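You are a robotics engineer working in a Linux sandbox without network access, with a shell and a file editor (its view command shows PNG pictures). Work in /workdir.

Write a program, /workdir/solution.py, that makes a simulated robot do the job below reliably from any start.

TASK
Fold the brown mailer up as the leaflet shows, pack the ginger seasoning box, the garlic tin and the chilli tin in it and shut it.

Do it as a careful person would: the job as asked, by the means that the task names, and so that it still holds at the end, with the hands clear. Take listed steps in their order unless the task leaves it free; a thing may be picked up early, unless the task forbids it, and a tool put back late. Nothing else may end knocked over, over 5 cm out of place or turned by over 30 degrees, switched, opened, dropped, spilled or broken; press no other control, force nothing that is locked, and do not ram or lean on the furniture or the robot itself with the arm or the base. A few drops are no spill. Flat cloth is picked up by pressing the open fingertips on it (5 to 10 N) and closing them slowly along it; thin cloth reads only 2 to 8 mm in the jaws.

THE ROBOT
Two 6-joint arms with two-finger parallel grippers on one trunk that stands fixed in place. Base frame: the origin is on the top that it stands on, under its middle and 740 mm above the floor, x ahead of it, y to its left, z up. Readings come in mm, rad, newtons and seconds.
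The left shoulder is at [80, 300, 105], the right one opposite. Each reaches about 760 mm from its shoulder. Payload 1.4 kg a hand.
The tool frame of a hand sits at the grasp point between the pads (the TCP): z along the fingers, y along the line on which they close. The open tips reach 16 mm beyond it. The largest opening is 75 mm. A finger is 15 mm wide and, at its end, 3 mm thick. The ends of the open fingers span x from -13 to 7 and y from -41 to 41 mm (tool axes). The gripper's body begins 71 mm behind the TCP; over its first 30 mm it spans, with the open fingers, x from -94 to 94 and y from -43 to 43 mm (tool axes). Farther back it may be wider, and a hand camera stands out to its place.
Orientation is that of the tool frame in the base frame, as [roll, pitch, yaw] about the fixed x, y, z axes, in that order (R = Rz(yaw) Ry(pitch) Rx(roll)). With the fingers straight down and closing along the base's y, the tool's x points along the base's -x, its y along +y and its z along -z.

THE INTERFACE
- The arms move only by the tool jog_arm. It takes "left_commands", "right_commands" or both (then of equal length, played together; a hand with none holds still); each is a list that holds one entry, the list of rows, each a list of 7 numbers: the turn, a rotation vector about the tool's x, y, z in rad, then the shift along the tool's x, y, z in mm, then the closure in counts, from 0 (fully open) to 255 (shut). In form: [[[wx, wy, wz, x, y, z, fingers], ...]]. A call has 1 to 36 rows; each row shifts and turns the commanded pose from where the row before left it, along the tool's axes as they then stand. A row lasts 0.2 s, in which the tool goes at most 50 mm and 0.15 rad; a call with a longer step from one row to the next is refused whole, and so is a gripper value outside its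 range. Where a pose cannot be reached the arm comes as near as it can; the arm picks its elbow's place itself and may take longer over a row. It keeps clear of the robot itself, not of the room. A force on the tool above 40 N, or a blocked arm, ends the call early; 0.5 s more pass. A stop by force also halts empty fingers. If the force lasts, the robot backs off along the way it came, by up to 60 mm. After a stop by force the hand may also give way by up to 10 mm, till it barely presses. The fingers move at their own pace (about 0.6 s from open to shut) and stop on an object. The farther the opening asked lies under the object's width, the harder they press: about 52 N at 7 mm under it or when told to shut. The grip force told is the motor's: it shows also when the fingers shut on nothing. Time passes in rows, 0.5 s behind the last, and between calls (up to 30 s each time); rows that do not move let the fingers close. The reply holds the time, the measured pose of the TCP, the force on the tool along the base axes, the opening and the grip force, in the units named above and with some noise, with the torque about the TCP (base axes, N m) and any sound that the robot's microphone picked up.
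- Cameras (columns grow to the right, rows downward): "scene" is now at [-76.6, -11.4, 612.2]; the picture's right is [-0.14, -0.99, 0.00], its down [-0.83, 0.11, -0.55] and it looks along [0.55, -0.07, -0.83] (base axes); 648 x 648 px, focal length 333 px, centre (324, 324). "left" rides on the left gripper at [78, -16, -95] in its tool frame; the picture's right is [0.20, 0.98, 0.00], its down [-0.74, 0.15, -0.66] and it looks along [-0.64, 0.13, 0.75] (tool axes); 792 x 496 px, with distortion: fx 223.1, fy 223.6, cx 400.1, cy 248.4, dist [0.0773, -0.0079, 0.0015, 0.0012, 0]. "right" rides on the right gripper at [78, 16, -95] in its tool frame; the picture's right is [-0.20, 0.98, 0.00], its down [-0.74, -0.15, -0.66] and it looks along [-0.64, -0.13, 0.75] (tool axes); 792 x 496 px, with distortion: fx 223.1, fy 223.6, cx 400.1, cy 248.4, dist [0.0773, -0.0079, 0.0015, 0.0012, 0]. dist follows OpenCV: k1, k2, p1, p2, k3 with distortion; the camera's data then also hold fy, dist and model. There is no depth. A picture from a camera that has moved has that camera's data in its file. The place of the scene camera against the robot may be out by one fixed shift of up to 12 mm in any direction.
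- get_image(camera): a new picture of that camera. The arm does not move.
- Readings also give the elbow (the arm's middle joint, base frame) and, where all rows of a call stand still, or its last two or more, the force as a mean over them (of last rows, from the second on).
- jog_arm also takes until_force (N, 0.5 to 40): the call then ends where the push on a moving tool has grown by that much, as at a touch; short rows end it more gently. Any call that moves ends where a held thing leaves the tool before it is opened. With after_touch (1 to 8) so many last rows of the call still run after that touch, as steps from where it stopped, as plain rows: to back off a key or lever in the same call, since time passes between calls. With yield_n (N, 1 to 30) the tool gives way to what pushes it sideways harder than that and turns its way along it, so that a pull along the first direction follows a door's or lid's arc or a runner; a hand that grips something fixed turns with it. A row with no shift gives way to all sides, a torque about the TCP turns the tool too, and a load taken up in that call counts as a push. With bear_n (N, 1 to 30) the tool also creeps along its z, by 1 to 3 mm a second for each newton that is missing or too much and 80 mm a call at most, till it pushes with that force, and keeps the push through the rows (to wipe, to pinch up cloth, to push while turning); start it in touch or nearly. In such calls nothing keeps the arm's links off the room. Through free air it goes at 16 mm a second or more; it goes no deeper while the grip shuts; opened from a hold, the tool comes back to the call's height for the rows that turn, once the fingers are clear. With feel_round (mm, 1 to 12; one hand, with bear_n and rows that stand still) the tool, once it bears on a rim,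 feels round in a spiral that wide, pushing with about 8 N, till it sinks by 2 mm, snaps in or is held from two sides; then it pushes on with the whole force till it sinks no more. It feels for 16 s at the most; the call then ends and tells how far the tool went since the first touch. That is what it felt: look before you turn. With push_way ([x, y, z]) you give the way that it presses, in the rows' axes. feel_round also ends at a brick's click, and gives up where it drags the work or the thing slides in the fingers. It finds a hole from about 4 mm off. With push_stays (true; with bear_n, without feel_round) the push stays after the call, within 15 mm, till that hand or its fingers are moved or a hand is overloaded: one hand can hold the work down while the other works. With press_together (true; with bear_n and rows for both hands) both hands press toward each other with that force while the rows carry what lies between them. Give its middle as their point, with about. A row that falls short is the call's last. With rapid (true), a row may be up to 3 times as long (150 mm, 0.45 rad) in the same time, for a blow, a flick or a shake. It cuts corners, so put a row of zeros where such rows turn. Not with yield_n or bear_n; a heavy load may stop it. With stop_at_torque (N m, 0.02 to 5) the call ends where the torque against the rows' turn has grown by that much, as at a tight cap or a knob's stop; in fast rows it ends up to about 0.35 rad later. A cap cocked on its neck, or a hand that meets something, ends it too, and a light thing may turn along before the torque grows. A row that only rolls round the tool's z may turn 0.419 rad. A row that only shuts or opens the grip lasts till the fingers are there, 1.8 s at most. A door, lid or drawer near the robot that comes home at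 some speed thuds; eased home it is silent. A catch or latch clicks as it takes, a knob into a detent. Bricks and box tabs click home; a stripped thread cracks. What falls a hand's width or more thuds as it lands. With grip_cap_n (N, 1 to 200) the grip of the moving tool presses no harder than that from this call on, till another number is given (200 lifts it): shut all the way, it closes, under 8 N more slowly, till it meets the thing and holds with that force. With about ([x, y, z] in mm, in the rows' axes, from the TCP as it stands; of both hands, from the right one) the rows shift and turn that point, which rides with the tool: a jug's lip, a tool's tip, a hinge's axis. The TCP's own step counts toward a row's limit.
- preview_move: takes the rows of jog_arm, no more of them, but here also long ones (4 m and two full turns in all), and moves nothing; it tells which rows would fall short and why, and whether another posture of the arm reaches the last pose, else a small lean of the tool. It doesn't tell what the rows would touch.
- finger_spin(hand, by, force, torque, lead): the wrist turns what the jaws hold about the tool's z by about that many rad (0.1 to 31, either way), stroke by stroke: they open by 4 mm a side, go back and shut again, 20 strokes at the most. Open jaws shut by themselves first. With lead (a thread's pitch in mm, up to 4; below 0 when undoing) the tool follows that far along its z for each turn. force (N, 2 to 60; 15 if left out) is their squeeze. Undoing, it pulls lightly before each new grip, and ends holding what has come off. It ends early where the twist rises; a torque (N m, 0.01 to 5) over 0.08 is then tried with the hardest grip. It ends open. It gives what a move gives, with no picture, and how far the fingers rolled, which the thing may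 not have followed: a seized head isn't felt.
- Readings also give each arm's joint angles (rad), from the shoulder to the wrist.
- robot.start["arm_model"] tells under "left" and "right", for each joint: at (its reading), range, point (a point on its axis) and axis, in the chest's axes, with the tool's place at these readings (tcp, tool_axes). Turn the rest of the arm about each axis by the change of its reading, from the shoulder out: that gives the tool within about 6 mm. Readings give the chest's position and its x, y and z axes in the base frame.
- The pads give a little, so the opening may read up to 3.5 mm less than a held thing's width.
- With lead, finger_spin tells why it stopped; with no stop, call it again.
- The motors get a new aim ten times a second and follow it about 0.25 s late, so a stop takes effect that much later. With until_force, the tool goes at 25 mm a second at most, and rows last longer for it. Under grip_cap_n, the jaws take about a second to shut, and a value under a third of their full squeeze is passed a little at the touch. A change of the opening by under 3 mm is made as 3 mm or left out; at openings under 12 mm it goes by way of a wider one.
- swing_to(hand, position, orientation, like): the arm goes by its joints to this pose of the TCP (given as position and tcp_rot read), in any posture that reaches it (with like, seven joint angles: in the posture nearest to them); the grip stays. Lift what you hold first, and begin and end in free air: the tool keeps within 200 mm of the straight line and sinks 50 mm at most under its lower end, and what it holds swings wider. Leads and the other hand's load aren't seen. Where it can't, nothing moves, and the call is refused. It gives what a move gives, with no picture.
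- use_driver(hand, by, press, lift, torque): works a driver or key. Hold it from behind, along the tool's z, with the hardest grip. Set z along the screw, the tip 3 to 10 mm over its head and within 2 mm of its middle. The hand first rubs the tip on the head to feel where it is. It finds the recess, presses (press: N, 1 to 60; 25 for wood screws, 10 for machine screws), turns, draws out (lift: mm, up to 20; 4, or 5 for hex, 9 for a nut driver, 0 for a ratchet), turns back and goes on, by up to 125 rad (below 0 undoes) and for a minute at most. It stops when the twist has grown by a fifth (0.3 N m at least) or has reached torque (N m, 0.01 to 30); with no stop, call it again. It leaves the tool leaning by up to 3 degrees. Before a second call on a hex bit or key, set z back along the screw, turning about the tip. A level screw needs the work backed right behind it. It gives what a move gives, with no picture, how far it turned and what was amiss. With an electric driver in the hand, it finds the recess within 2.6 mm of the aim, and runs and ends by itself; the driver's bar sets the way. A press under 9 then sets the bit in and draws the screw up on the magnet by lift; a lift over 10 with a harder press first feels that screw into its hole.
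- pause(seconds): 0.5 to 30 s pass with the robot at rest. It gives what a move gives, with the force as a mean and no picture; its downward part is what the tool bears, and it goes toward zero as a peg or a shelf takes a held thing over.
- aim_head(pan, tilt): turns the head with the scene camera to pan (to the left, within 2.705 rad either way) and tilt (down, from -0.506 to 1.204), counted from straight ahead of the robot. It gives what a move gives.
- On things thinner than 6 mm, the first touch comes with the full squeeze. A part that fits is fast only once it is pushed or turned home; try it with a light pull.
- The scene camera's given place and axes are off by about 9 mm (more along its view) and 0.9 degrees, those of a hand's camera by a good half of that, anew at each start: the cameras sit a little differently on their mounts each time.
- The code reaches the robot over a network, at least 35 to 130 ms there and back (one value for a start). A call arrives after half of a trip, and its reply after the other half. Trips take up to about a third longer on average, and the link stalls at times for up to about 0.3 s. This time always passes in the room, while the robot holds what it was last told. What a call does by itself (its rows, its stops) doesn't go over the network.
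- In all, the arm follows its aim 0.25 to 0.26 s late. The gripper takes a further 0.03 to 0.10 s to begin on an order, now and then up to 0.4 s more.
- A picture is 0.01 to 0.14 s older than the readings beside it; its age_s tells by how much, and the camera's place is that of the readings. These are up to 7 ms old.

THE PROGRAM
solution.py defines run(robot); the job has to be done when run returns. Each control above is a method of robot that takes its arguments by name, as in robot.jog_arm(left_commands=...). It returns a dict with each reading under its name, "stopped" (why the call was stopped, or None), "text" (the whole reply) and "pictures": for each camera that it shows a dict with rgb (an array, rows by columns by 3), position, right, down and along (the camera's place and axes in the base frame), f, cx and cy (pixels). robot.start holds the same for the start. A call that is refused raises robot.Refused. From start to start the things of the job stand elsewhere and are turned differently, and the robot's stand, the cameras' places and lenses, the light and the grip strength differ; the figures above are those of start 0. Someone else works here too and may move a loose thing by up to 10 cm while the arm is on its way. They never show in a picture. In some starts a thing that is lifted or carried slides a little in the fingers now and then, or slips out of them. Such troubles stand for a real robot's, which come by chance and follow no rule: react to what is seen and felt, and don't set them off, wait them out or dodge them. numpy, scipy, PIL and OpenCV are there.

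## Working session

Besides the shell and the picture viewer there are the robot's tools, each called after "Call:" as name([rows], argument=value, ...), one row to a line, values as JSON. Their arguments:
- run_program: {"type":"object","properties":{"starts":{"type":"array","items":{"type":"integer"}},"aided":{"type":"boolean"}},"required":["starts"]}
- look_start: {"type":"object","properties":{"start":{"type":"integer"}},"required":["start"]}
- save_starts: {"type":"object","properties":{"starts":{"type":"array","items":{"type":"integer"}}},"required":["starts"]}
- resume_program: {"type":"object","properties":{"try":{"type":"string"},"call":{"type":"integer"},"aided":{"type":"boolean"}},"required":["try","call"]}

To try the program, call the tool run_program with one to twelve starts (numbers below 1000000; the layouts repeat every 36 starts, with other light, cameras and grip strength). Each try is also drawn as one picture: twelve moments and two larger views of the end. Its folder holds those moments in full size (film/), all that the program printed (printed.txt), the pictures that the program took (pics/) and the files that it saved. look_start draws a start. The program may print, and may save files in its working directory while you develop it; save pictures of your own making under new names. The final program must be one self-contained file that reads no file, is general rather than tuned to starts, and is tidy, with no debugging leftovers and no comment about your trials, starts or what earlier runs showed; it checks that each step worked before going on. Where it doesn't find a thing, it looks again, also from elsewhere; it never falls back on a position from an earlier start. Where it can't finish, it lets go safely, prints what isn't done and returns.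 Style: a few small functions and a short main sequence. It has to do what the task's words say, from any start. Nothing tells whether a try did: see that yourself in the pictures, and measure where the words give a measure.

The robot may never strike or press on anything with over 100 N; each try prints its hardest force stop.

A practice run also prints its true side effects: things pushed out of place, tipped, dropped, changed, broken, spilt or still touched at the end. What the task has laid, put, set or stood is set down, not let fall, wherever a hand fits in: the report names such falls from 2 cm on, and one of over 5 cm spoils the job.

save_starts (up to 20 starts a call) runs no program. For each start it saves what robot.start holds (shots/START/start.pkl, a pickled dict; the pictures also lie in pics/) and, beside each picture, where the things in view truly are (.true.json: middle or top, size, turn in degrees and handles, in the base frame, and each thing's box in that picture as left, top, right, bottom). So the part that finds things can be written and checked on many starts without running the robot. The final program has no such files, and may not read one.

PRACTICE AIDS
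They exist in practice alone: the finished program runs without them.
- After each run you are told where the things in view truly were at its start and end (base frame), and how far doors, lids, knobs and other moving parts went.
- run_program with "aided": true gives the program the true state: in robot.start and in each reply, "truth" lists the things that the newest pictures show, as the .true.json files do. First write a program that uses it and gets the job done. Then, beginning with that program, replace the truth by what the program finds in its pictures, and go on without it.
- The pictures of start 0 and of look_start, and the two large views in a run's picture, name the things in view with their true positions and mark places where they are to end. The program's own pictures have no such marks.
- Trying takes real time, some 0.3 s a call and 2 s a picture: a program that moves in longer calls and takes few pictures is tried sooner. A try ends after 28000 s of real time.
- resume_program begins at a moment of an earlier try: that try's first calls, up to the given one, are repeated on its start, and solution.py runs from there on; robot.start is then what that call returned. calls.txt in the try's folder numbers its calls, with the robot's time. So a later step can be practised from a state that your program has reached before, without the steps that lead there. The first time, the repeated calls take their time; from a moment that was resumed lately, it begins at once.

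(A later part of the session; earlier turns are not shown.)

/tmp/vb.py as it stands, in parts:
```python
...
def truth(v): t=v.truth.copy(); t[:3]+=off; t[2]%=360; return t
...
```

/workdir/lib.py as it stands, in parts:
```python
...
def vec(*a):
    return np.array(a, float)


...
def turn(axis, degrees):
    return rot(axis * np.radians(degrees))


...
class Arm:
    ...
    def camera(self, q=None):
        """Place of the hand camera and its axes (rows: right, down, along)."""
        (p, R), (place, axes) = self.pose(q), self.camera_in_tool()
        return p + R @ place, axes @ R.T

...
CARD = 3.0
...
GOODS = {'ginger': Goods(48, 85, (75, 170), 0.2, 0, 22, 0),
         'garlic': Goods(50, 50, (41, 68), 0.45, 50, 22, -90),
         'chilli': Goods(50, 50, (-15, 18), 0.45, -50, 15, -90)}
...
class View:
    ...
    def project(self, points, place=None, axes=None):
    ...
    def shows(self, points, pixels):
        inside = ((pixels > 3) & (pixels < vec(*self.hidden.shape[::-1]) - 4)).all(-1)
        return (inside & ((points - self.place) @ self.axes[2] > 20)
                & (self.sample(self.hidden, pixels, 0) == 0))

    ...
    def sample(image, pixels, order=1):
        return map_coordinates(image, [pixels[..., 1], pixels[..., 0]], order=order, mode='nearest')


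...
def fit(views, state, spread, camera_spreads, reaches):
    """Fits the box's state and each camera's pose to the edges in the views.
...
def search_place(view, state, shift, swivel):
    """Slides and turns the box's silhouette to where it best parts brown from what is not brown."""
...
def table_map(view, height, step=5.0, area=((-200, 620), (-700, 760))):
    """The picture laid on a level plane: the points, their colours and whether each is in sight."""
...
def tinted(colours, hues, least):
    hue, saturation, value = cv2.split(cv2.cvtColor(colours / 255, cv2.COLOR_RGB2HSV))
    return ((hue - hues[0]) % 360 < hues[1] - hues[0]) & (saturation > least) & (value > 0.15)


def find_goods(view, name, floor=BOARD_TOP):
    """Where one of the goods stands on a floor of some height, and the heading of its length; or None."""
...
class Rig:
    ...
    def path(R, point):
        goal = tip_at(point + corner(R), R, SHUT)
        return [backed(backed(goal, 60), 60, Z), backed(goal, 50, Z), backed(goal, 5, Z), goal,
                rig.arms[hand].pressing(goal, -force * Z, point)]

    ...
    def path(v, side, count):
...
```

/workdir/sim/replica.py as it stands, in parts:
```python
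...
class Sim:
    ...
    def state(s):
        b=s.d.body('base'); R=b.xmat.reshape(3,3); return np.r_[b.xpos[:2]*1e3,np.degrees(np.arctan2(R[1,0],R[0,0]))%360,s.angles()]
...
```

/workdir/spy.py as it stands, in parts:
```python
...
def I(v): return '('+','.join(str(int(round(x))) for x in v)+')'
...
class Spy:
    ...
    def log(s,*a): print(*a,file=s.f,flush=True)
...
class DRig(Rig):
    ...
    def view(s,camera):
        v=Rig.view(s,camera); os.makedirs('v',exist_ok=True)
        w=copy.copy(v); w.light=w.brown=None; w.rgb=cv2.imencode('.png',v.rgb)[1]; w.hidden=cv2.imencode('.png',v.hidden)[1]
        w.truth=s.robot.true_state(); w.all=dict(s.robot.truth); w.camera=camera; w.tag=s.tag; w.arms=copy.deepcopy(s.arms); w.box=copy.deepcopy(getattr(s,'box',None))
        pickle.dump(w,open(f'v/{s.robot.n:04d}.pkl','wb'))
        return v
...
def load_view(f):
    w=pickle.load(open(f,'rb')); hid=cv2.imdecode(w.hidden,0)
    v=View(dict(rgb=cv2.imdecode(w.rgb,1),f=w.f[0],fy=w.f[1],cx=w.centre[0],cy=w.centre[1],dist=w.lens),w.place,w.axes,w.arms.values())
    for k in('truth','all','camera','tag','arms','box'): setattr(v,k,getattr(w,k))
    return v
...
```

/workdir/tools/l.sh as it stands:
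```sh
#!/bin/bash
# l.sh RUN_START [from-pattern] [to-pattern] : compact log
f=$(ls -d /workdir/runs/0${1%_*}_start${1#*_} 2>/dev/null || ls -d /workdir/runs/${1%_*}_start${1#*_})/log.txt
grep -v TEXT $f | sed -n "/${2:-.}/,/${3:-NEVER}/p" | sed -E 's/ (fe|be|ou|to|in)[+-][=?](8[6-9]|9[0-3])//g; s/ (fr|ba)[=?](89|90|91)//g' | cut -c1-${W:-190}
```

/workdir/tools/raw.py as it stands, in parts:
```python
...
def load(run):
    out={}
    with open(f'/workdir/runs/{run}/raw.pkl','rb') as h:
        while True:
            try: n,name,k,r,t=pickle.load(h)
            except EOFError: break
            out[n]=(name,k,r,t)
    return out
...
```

```bash
cd /workdir && grep -h "RESULT put" runs/048*/log.txt | cut -c1-170 | head -16; grep -E "^#(22[4-9]|23[01]) " runs/050_start89/log.txt | cut -c1-130;  grep -E "^#(22[2-8]) " runs/050_start102/log.txt | cut -c1-130; grep -A1 "^#226" runs/050_start102/log.txt | head; grep -B1 "^#226" runs/050_start102/log.txt | cut -c1-300
```

```text
#431 t=707 RESULT put True gi(285,2,12)-180 ga(347,271,17)102 ch(223,247,17)93 B(313,252,4)93 | T(284,-3,2)181 fr=90 ba=89 li=-13 fe+?90 be+?90 ou+=90 to+=87 in+=93 wi+=4
#460 t=741 RESULT put True gi(288,-1,12)-177 ga(288,-58,12)18 ch(223,247,17)93 B(313,252,4)93 | T(287,-7,2)183 fr=90 ba=89 li=-13 fe+?90 be+?90 ou+=90 to+=87 in+=93 wi+=3
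#488 t=771 RESULT put True gi(288,-1,12)-177 ga(288,-58,12)18 ch(285,48,12)-18 B(313,252,4)93 | T(287,-7,2)183 fr=90 ba=89 li=-13 fe+?90 be+?90 ou+?90 to+=87 in+=93 wi+?3
#362 t=604 RESULT put True gi(281,1,12)0 ga(248,478,17)33 ch(199,553,17)33 B(248,478,4)33 | T(283,0,2)181 fr=90 ba=90 li=-13 fe+?90 be+?90 ou+=90 to+=89 in+=91 fe-?90 be-
#389 t=638 RESULT put True gi(281,1,12)0 ga(281,-49,12)-99 ch(199,553,17)33 B(248,478,4)33 | T(283,0,2)181 fr=90 ba=90 li=-13 fe+?90 be+?90 ou+=90 to+=89 in+=91 fe-?90 be
#417 t=672 RESULT put True gi(281,1,12)0 ga(281,-49,12)-99 ch(284,54,12)-118 B(248,478,4)33 | T(283,0,2)181 fr=90 ba=90 li=-13 fe+?90 be+?90 ou+?90 to+=89 in+=91 fe-?90 b
#364 t=642 RESULT put True gi(286,0,12)2 ga(249,382,17)28 ch(207,462,17)28 B(249,382,4)28 | T(287,0,2)181 fr=89 ba=89 li=-13 fe+?90 be+?90 ou+=90 to+=82 in+=98 fe-?90 be-
#393 t=679 RESULT put True gi(286,0,12)2 ga(287,-49,12)-86 ch(207,462,17)28 B(249,382,4)28 | T(287,0,2)181 fr=89 ba=89 li=-13 fe+?90 be+?90 ou+=90 to+=82 in+=98 fe-?90 be
#423 t=717 RESULT put True gi(286,0,12)2 ga(287,-49,12)-86 ch(286,53,12)-111 B(249,382,4)28 | T(287,0,2)181 fr=89 ba=89 li=-13 fe+?90 be+?90 ou+?90 to+=82 in+=98 fe-?90 b
#431 t=739 RESULT put True gi(284,8,24)3t90 ga(303,287,17)75 ch(216,311,17)75 B(303,288,4)75 | T(263,-111,2)170 fr=89 ba=90 li=-10 fe+?90 be+?90 ou+=90 to+=82 in+?98 fe-?
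#376 t=680 RESULT put True gi(289,1,12)0 ga(140,526,17)103 ch(52,506,17)103 B(140,526,4)103 | T(290,1,2)181 fr=89 ba=89 li=-11 fe+?90 be+?90 ou+=90 to+=83 in+=97 fe-?90 b
#403 t=718 RESULT put True gi(289,1,12)0 ga(291,-47,20)-56t22 ch(52,506,17)103 B(140,526,4)103 | T(290,1,2)181 fr=89 ba=89 li=-11 fe+?90 be+?90 ou+=90 to+=83 in+=97 fe-?9
#430 t=755 RESULT put True gi(289,1,12)0 ga(291,-47,20)-56t22 ch(289,54,12)-81 B(140,526,4)103 | T(290,1,2)181 fr=89 ba=89 li=-11 fe+?90 be+?90 ou+?90 to+=83 in+=97 fe-?9
#224 t=304 LOOK s25 0.87 d(0,0,0) in+:26/25 | T(285,-78,2)179 fr?62 in+=25 in-=15
#227 fold_back R(230,-134,109) e(0,-2,-1) F(0,0,2) g0  | T(285,-78,2)179 fr=62 in+=25 in-=15
#230 fold_back R(255,-110,12) e(-5,-7,-1) F(0,0,-1) g0 STOP stopped in row 7 (right hand): the force on the tool passed  | T(286,-
#231 fold_back R(260,-102,3) e(31,32,29) F(-1,0,18) g0  | T(294,-66,2)178 fr=57 in+=25 in-?15
#223 fold_back R(235,-137,111) e(-2,-2,1) F(2,-1,2) g0  | T(292,-82,2)179 fr=56 in+=25 in-=25
#224 fold_back R(269,-107,11) e(1,-1,-2) F(-1,0,1) g0  | T(294,-81,2)179 fr=56 in+=25 in-?25
#225 fold_back R(269,-105,14) e(1,0,1) F(2,1,-1) g0  | T(294,-81,2)179 fr=56 in+=25 in-?25
#226 fold_back R(263,-109,2) e(27,27,28) F(-4,-3,22) g0 STOP out of reach | T(295,-80,2)179 fr=56 in+=25 in-?25
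#228 fold_back L(444,57,77) e(1,1,0) F(-4,0,0) g70  | T(295,-80,2)179 fr=56 in+=25 in-=25
#226 fold_back R(263,-109,2) e(27,27,28) F(-4,-3,22) g0 STOP out of reach | T(295,-80,2)179 fr=56 in+=25 in-?25
#228 fold_back L(444,57,77) e(1,1,0) F(-4,0,0) g70  | T(295,-80,2)179 fr=56 in+=25 in-=25
   TEXT ["right hand out of reach, approached as far as the arm can: row 15 (row 15: the arm would meet the robot's body; short by 4.0 mm and 0.017 rad)"]
#226 fold_back R(263,-109,2) e(27,27,28) F(-4,-3,22) g0 STOP out of reach | T(295,-80,2)179 fr=56 in+=25 in-?25
```

```bash
cd /workdir && cat > /tmp/c96.py <<'E'
import sys; sys.path.insert(0,'/workdir')
from spy import *
import glob
def place_camera(view,state):
    seeming=search_place(view,state,45,6)
    R=turn(Z,state[2]-seeming[2])
    view.place,view.axes=vec(*state[:2],0)+R@(view.place-vec(*seeming[:2],0)),view.axes@R.T
for d in sys.argv[1:]:
    o=[]
    for f in sorted(glob.glob(f'/workdir/runs/{d}/v/*.pkl'))[:19]:
        v=load_view(f)
        if v.camera=='scene' or v.tag!='calibrate': continue
        p,A=v.place.copy(),v.axes.copy(); _,share,m=fit([v],v.box.state,np.zeros(19),(20,5),(30,25,15,15,8,4,2.5)); a=v.place-p
        v.place,v.axes=p,A; t=time.time(); place_camera(v,v.box.state); _,s2,m2=fit([v],v.box.state,np.zeros(19),(20,5),(30,25,15,15,8,4,2.5))
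        o.append(f'{v.camera[0]}{share:.2f}/{s2:.2f}')
    print(d,*o)
E
python3 /tmp/c96.py 050_start96 050_start72 050_start75 050_start79 050_start80 050_start83 & python3 /tmp/c96.py 050_start88 050_start89 050_start93 050_start95 050_start98 050_start102; wait
```

```text
050_start88 l0.95/0.95 l0.96/0.96 l0.95/0.95 l0.93/0.94 l0.92/0.92 l0.94/0.94 l0.99/0.99 r0.95/0.95 r0.95/0.95 r0.98/0.98 r0.92/0.92 r0.97/0.97 r0.92/0.92 r0.95/0.95
050_start89 l0.82/1.00 l0.92/0.92 l0.83/0.83 l0.81/0.81 l0.90/0.90 l0.94/0.94 l0.98/0.98 r0.93/0.93 r0.95/0.94 r0.95/0.95 r0.89/0.89 r0.99/0.99 r0.91/0.91 r0.88/0.88
050_start93 l0.98/0.98 l0.92/0.26 l0.90/0.90 l0.92/0.92 l0.96/0.96 l0.97/0.97 l0.95/0.95
050_start95 l0.93/0.93 l0.92/0.91 l0.98/0.98 l0.92/0.92 l0.97/0.97 l1.00/1.00 l0.95/0.95
050_start98 l1.00/1.00 l0.87/0.86 l0.91/0.91 l0.98/0.98 l0.99/0.99 l0.96/0.96 l0.99/0.99
050_start102 l0.94/0.94 l0.93/0.93 l0.94/0.94 l0.91/0.91 l0.90/0.90 l0.97/0.97 l0.98/0.98 r0.89/0.89 r1.00/1.00 r0.95/0.95 r0.98/0.98 r0.99/0.99 r0.92/0.92 r1.00/1.00
050_start96 l0.63/0.61 l0.80/0.80 l0.11/0.97 l0.17/0.09 l0.93/0.93 l0.38/0.99 l0.54/0.99 r0.38/0.89 r0.99/0.99 r0.99/0.99 r0.91/0.90 r0.93/0.93 r0.92/0.92 r1.00/1.00
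050_start72 l0.89/0.88 l0.98/0.97 l0.24/0.87 l0.87/0.87 l0.89/0.89 l0.89/0.89 l0.99/0.99 r0.93/0.93 r1.00/1.00 r1.00/1.00 r1.00/1.00 r0.94/0.94 r0.98/0.98 r0.91/0.91
050_start75 l0.90/0.90 l0.96/0.96 l0.93/0.93 l0.90/0.90 l0.90/0.90 l0.94/0.94 l0.95/0.95
050_start79 l0.87/0.87 l0.93/0.93 l0.98/0.98 l0.99/0.99 l0.89/0.89 l0.93/0.93 l0.98/0.98
050_start80 l0.85/0.98 l0.95/0.94 l0.82/0.82 l0.91/0.91 l0.91/0.91 l0.94/0.94 l0.95/0.95 r0.88/0.88 r1.00/1.00 r0.98/0.98 r0.97/0.96 r0.98/0.98 r0.92/0.92 r0.97/0.97
050_start83 l0.94/0.94 l0.95/0.96 l0.94/0.94 l0.90/0.91 l0.91/0.91 l0.91/0.91 l0.95/0.95
```

```bash
cd /workdir && cat > /tmp/pk.py <<'E'
import sys; sys.path.insert(0,'/workdir')
from spy import *
import glob
ims=[]
for d in sorted(glob.glob('/workdir/runs/048_start*')):
    ns=[int(l.split()[0][1:]) for l in open(d+'/log.txt') if 'RESULT put' in l]
    fs=sorted(glob.glob(d+'/v/*.pkl'))
    for n in ns:
        for f in fs:
            if int(f[-8:-4])>n:
                v=load_view(f)
                if v.camera=='scene': break
        box=v.box; st=box.state.copy(); st[:2]=v.truth[:2]
        points,colours,seen=table_map(v,18,2.0,st[:2,None]+(-120,120))
        loc=(points-vec(*st[:2],0))@turn(Z,st[2]); inside=(abs(loc[...,:2])<(50,88)).all(-1)
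        o=[]
        for name,g in GOODS.items():
            m=tinted(colours,g.hues,g.saturation)&inside&seen
            m=cv2.morphologyEx(np.uint8(m),cv2.MORPH_OPEN,np.ones((2,2)))>0
            r=find_goods(v,name,CARD)
            o.append(f"{name[:2]} {4*m.sum()/g.width/g.length:.2f} {I(loc[m][:,:2].mean(0)) if m.any() else ''} {I(r[0]) if r else None}")
        print(d[-2:],f[-8:-4],*o,sep=' | ')
        ims.append(cv2.resize(np.uint8(colours),None,fx=2,fy=2))
ims+=[ims[0]*0]*(-len(ims)%5)
cv2.imwrite('/workdir/out/a.png',np.vstack([np.hstack(ims[i:i+5]) for i in range(0,len(ims),5)])[...,::-1])
E
python3 /tmp/pk.py
```

```text
42 | 0434 | gi 0.60 (-15,-12) None | ga 0.22 (-12,-4) (351,274,3) | ch 0.00  (226,251,3)
42 | 0464 | gi 0.66 (-14,-11) None | ga 0.20 (-14,-8) None | ch 0.00  (225,251,3)
42 | 0491 | gi 0.65 (-15,-10) None | ga 0.15 (-9,18) None | ch 0.84 (-4,-58) (287,50,3)
56 | 0366 | gi 0.67 (-11,2) None | ga 0.16 (-7,4) (249,477,3) | ch 0.00  None
56 | 0393 | gi 0.68 (-12,2) None | ga 0.78 (-4,40) None | ch 0.00  None
56 | 0420 | gi 0.69 (-12,1) None | ga 0.76 (-5,42) None | ch 0.91 (-4,-54) (286,52,3)
57 | 0368 | gi 0.74 (-10,0) (294,0,3) | ga 0.17 (-14,-6) (253,384,3) | ch 0.00  None
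57 | 0397 | gi 0.75 (-10,0) (295,-1,3) | ga 0.96 (-6,39) None | ch 0.00  None
57 | 0426 | gi 0.76 (-10,0) (294,-1,3) | ga 0.95 (-6,40) None | ch 0.89 (-3,-54) (290,52,3)
63 | 0436 | gi 0.00  None | ga 0.00  (304,289,3) | ch 0.00  (218,314,3)
69 | 0381 | gi 0.71 (-12,3) None | ga 0.09 (-7,-16) None | ch 0.00  None
69 | 0407 | gi 0.69 (-12,2) (298,-2,3) | ga 0.65 (-11,34) (300,-46,3) | ch 0.00  None
69 | 0433 | gi 0.71 (-12,2) (298,-1,3) | ga 0.65 (-10,38) (300,-47,3) | ch 0.95 (-3,-54) (292,54,3)
```

View /workdir/out/a.png

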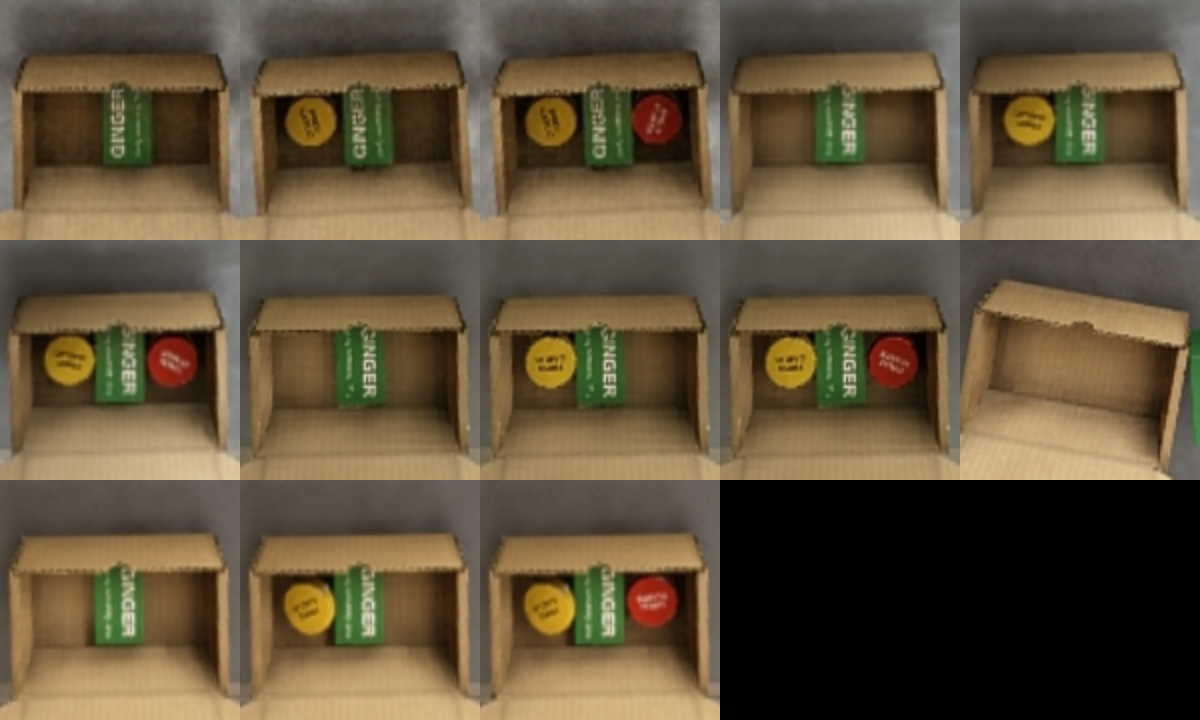

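```bash
cd /workdir && cat > /tmp/pk2.py <<'E'
import sys; sys.path.insert(0,'/workdir')
from spy import *
import glob,json
def hsv(c): return cv2.cvtColor(np.float32(c).reshape(1,-1,3)/255,cv2.COLOR_RGB2HSV)[0]
def samp(v,P):
    px=v.project(P); ok=v.shows(P,px)
    return np.stack([v.sample(np.float32(v.rgb[...,i]),px[ok]) for i in range(3)],-1)
g=np.array([(x,y,0) for x in range(-16,17,4) for y in range(-16,17,4)],float)
for d in sorted(glob.glob('/workdir/runs/050_start*')+glob.glob('/workdir/runs/048_start*')):
    o=[]
    for f in sorted(glob.glob(d+'/v/*.pkl')):
        w=pickle.load(open(f,'rb'))
        if w.camera!='scene' or w.tag not in('make_room',): continue
        v=load_view(f)
        ga=[t for k,t in v.all.items() if 'garlic' in k]
        if not ga: continue
        c=samp(v,vec(*ga[0]['centre'][:2],25)+g)
        b=samp(v,vec(*v.truth[:2],3)+2*g)
        if len(c)<30 or len(b)<30: continue
        o=[np.percentile(hsv(c)[:,:2]*(1,100),50,axis=0),np.percentile(hsv(b)[:,:2]*(1,100),(50,95),axis=0).ravel()]; break
    if o: print(d[-11:],*o)
E
python3 /tmp/pk2.py
```

```text
048_start36 [52.4 53.5] [37.9 40.3 39.1 41.8]
048_start42 [46.6 64.3] [36.  43.2 37.4 45.1]
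048_start43 [48.2 68.6] [36.  42.  37.3 43.6]
048_start52 [45.2 73.1] [35.8 46.9 36.4 47.9]
048_start53 [48.  63.3] [36.5 42.1 37.5 43.3]
048_start56 [53.7 56.1] [38.9 34.5 39.7 35.4]
048_start57 [52.5 63.2] [37.7 43.4 38.3 44.3]
048_start60 [46.4 71.7] [35.2 43.1 36.1 44. ]
048_start63 [48.1 74.3] [35.  43.1 36.1 44.5]
50_start102 [54.4 57.1] [39.2 31.1 40.6 32.4]
050_start72 [47.2 66.1] [37.3 43.6 38.3 45.5]
050_start79 [48.1 68.2] [35.7 42.3 36.5 43.5]
050_start80 [50.1 65.6] [37.5 34.3 38.  35.3]
050_start83 [50.7 67.5] [37.  41.4 38.1 42.7]
050_start88 [47.9 65. ] [34.  37.  34.9 38.3]
050_start89 [52.5 61.3] [37.2 34.1 38.9 36. ]
050_start93 [55.8 44.5] [41.7 32.6 43.2 33.8]
050_start96 [50.5 67. ] [39.1 39.  40.7 40.6]
050_start98 [56.5 38.4] [38.3 37.4 39.5 38.5]
```

```bash
cd /workdir && W=150 tools/l.sh 48_63 'RESULT pick' 'RESULT put' | head -14
```

```text
#417 t=723 RESULT pick True gi(393,263,45)75 ga(303,287,17)75 ch(216,311,17)75 B(303,288,4)75 | T(273,-26,19)183 t18 li?-11 to+=82 in+=98 to-=82 in-=9
#421 put L(280,172,44) e(-1,0,-1) F(-1,2,0) g47  | T(268,-26,2)183 li?-11 to+=82 in+=98 to-=82 in-=98 wi-=-8
#422 put L(286,-4,87) e(0,-1,-2) F(-1,1,-1) g47  | T(262,-107,2)170 li=-10 to+=82 in+?98 to-=82 in-=98 wi-=-8
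#423 put L(284,0,71) e(-2,3,5) F(-3,4,21) g47  | T(262,-107,2)170 li=-10 to+=82 in+?98 wi-=-8
#424 put L(285,0,68) e(-1,3,3) F(-4,4,24) g47  | T(263,-107,2)170 li=-10 to+=82 in+?98 wi-=-8
#425 put L(285,0,67) e(-1,3,1) F(-4,4,25) g47  | T(263,-107,2)170 li=-10 to+=82 in+?98 wi-=-8
#426 put L(286,0,65) e(0,3,0) F(-6,4,24) g47  | T(263,-107,2)170 li=-10 to+=82 in+?98 wi-=-8
#429 put L(288,-1,60) e(2,2,49) F(-1,2,1) g49 STOP stopped in row 4 (left hand): the force on the tool passed i | T(263,-111,2)170 li=-10 to+=82 in+?9
#430 put L(289,0,60) e(0,0,0) F(0,-1,2) g55  | T(263,-111,2)170 li=-10 to+=82 in+?98 wi-=-9
#431 put L(288,-5,96) e(2,-2,0) F(-1,2,0) g55  | T(263,-111,2)170 li=-10 to+=82 in+?98 wi-=-9
#431 t=739 RESULT put True gi(284,8,24)3t90 ga(303,287,17)75 ch(216,311,17)75 B(303,288,4)75 | T(263,-111,2)170 li=-10 to+=82 in+?98 wi-=-9
#454 t=758 RESULT pick True gi(284,8,24)3t90 ga(303,287,45)75 ch(216,311,17)75 B(303,288,4)75 | T(263,-111,2)170 li=-10 to+=82 in+=98 wi-=-9
#456 put L(294,64,45) e(-1,0,1) F(-2,1,-1) g49  | T(263,-111,2)170 li=-10 to+=82 in+=98 wi-=-9
#456 t=763 FAILED the left arm cannot reach [ 255. -155.  103.] | T(263,-111,2)170 li=-10 to+=82 in+=98 wi-=-9
```

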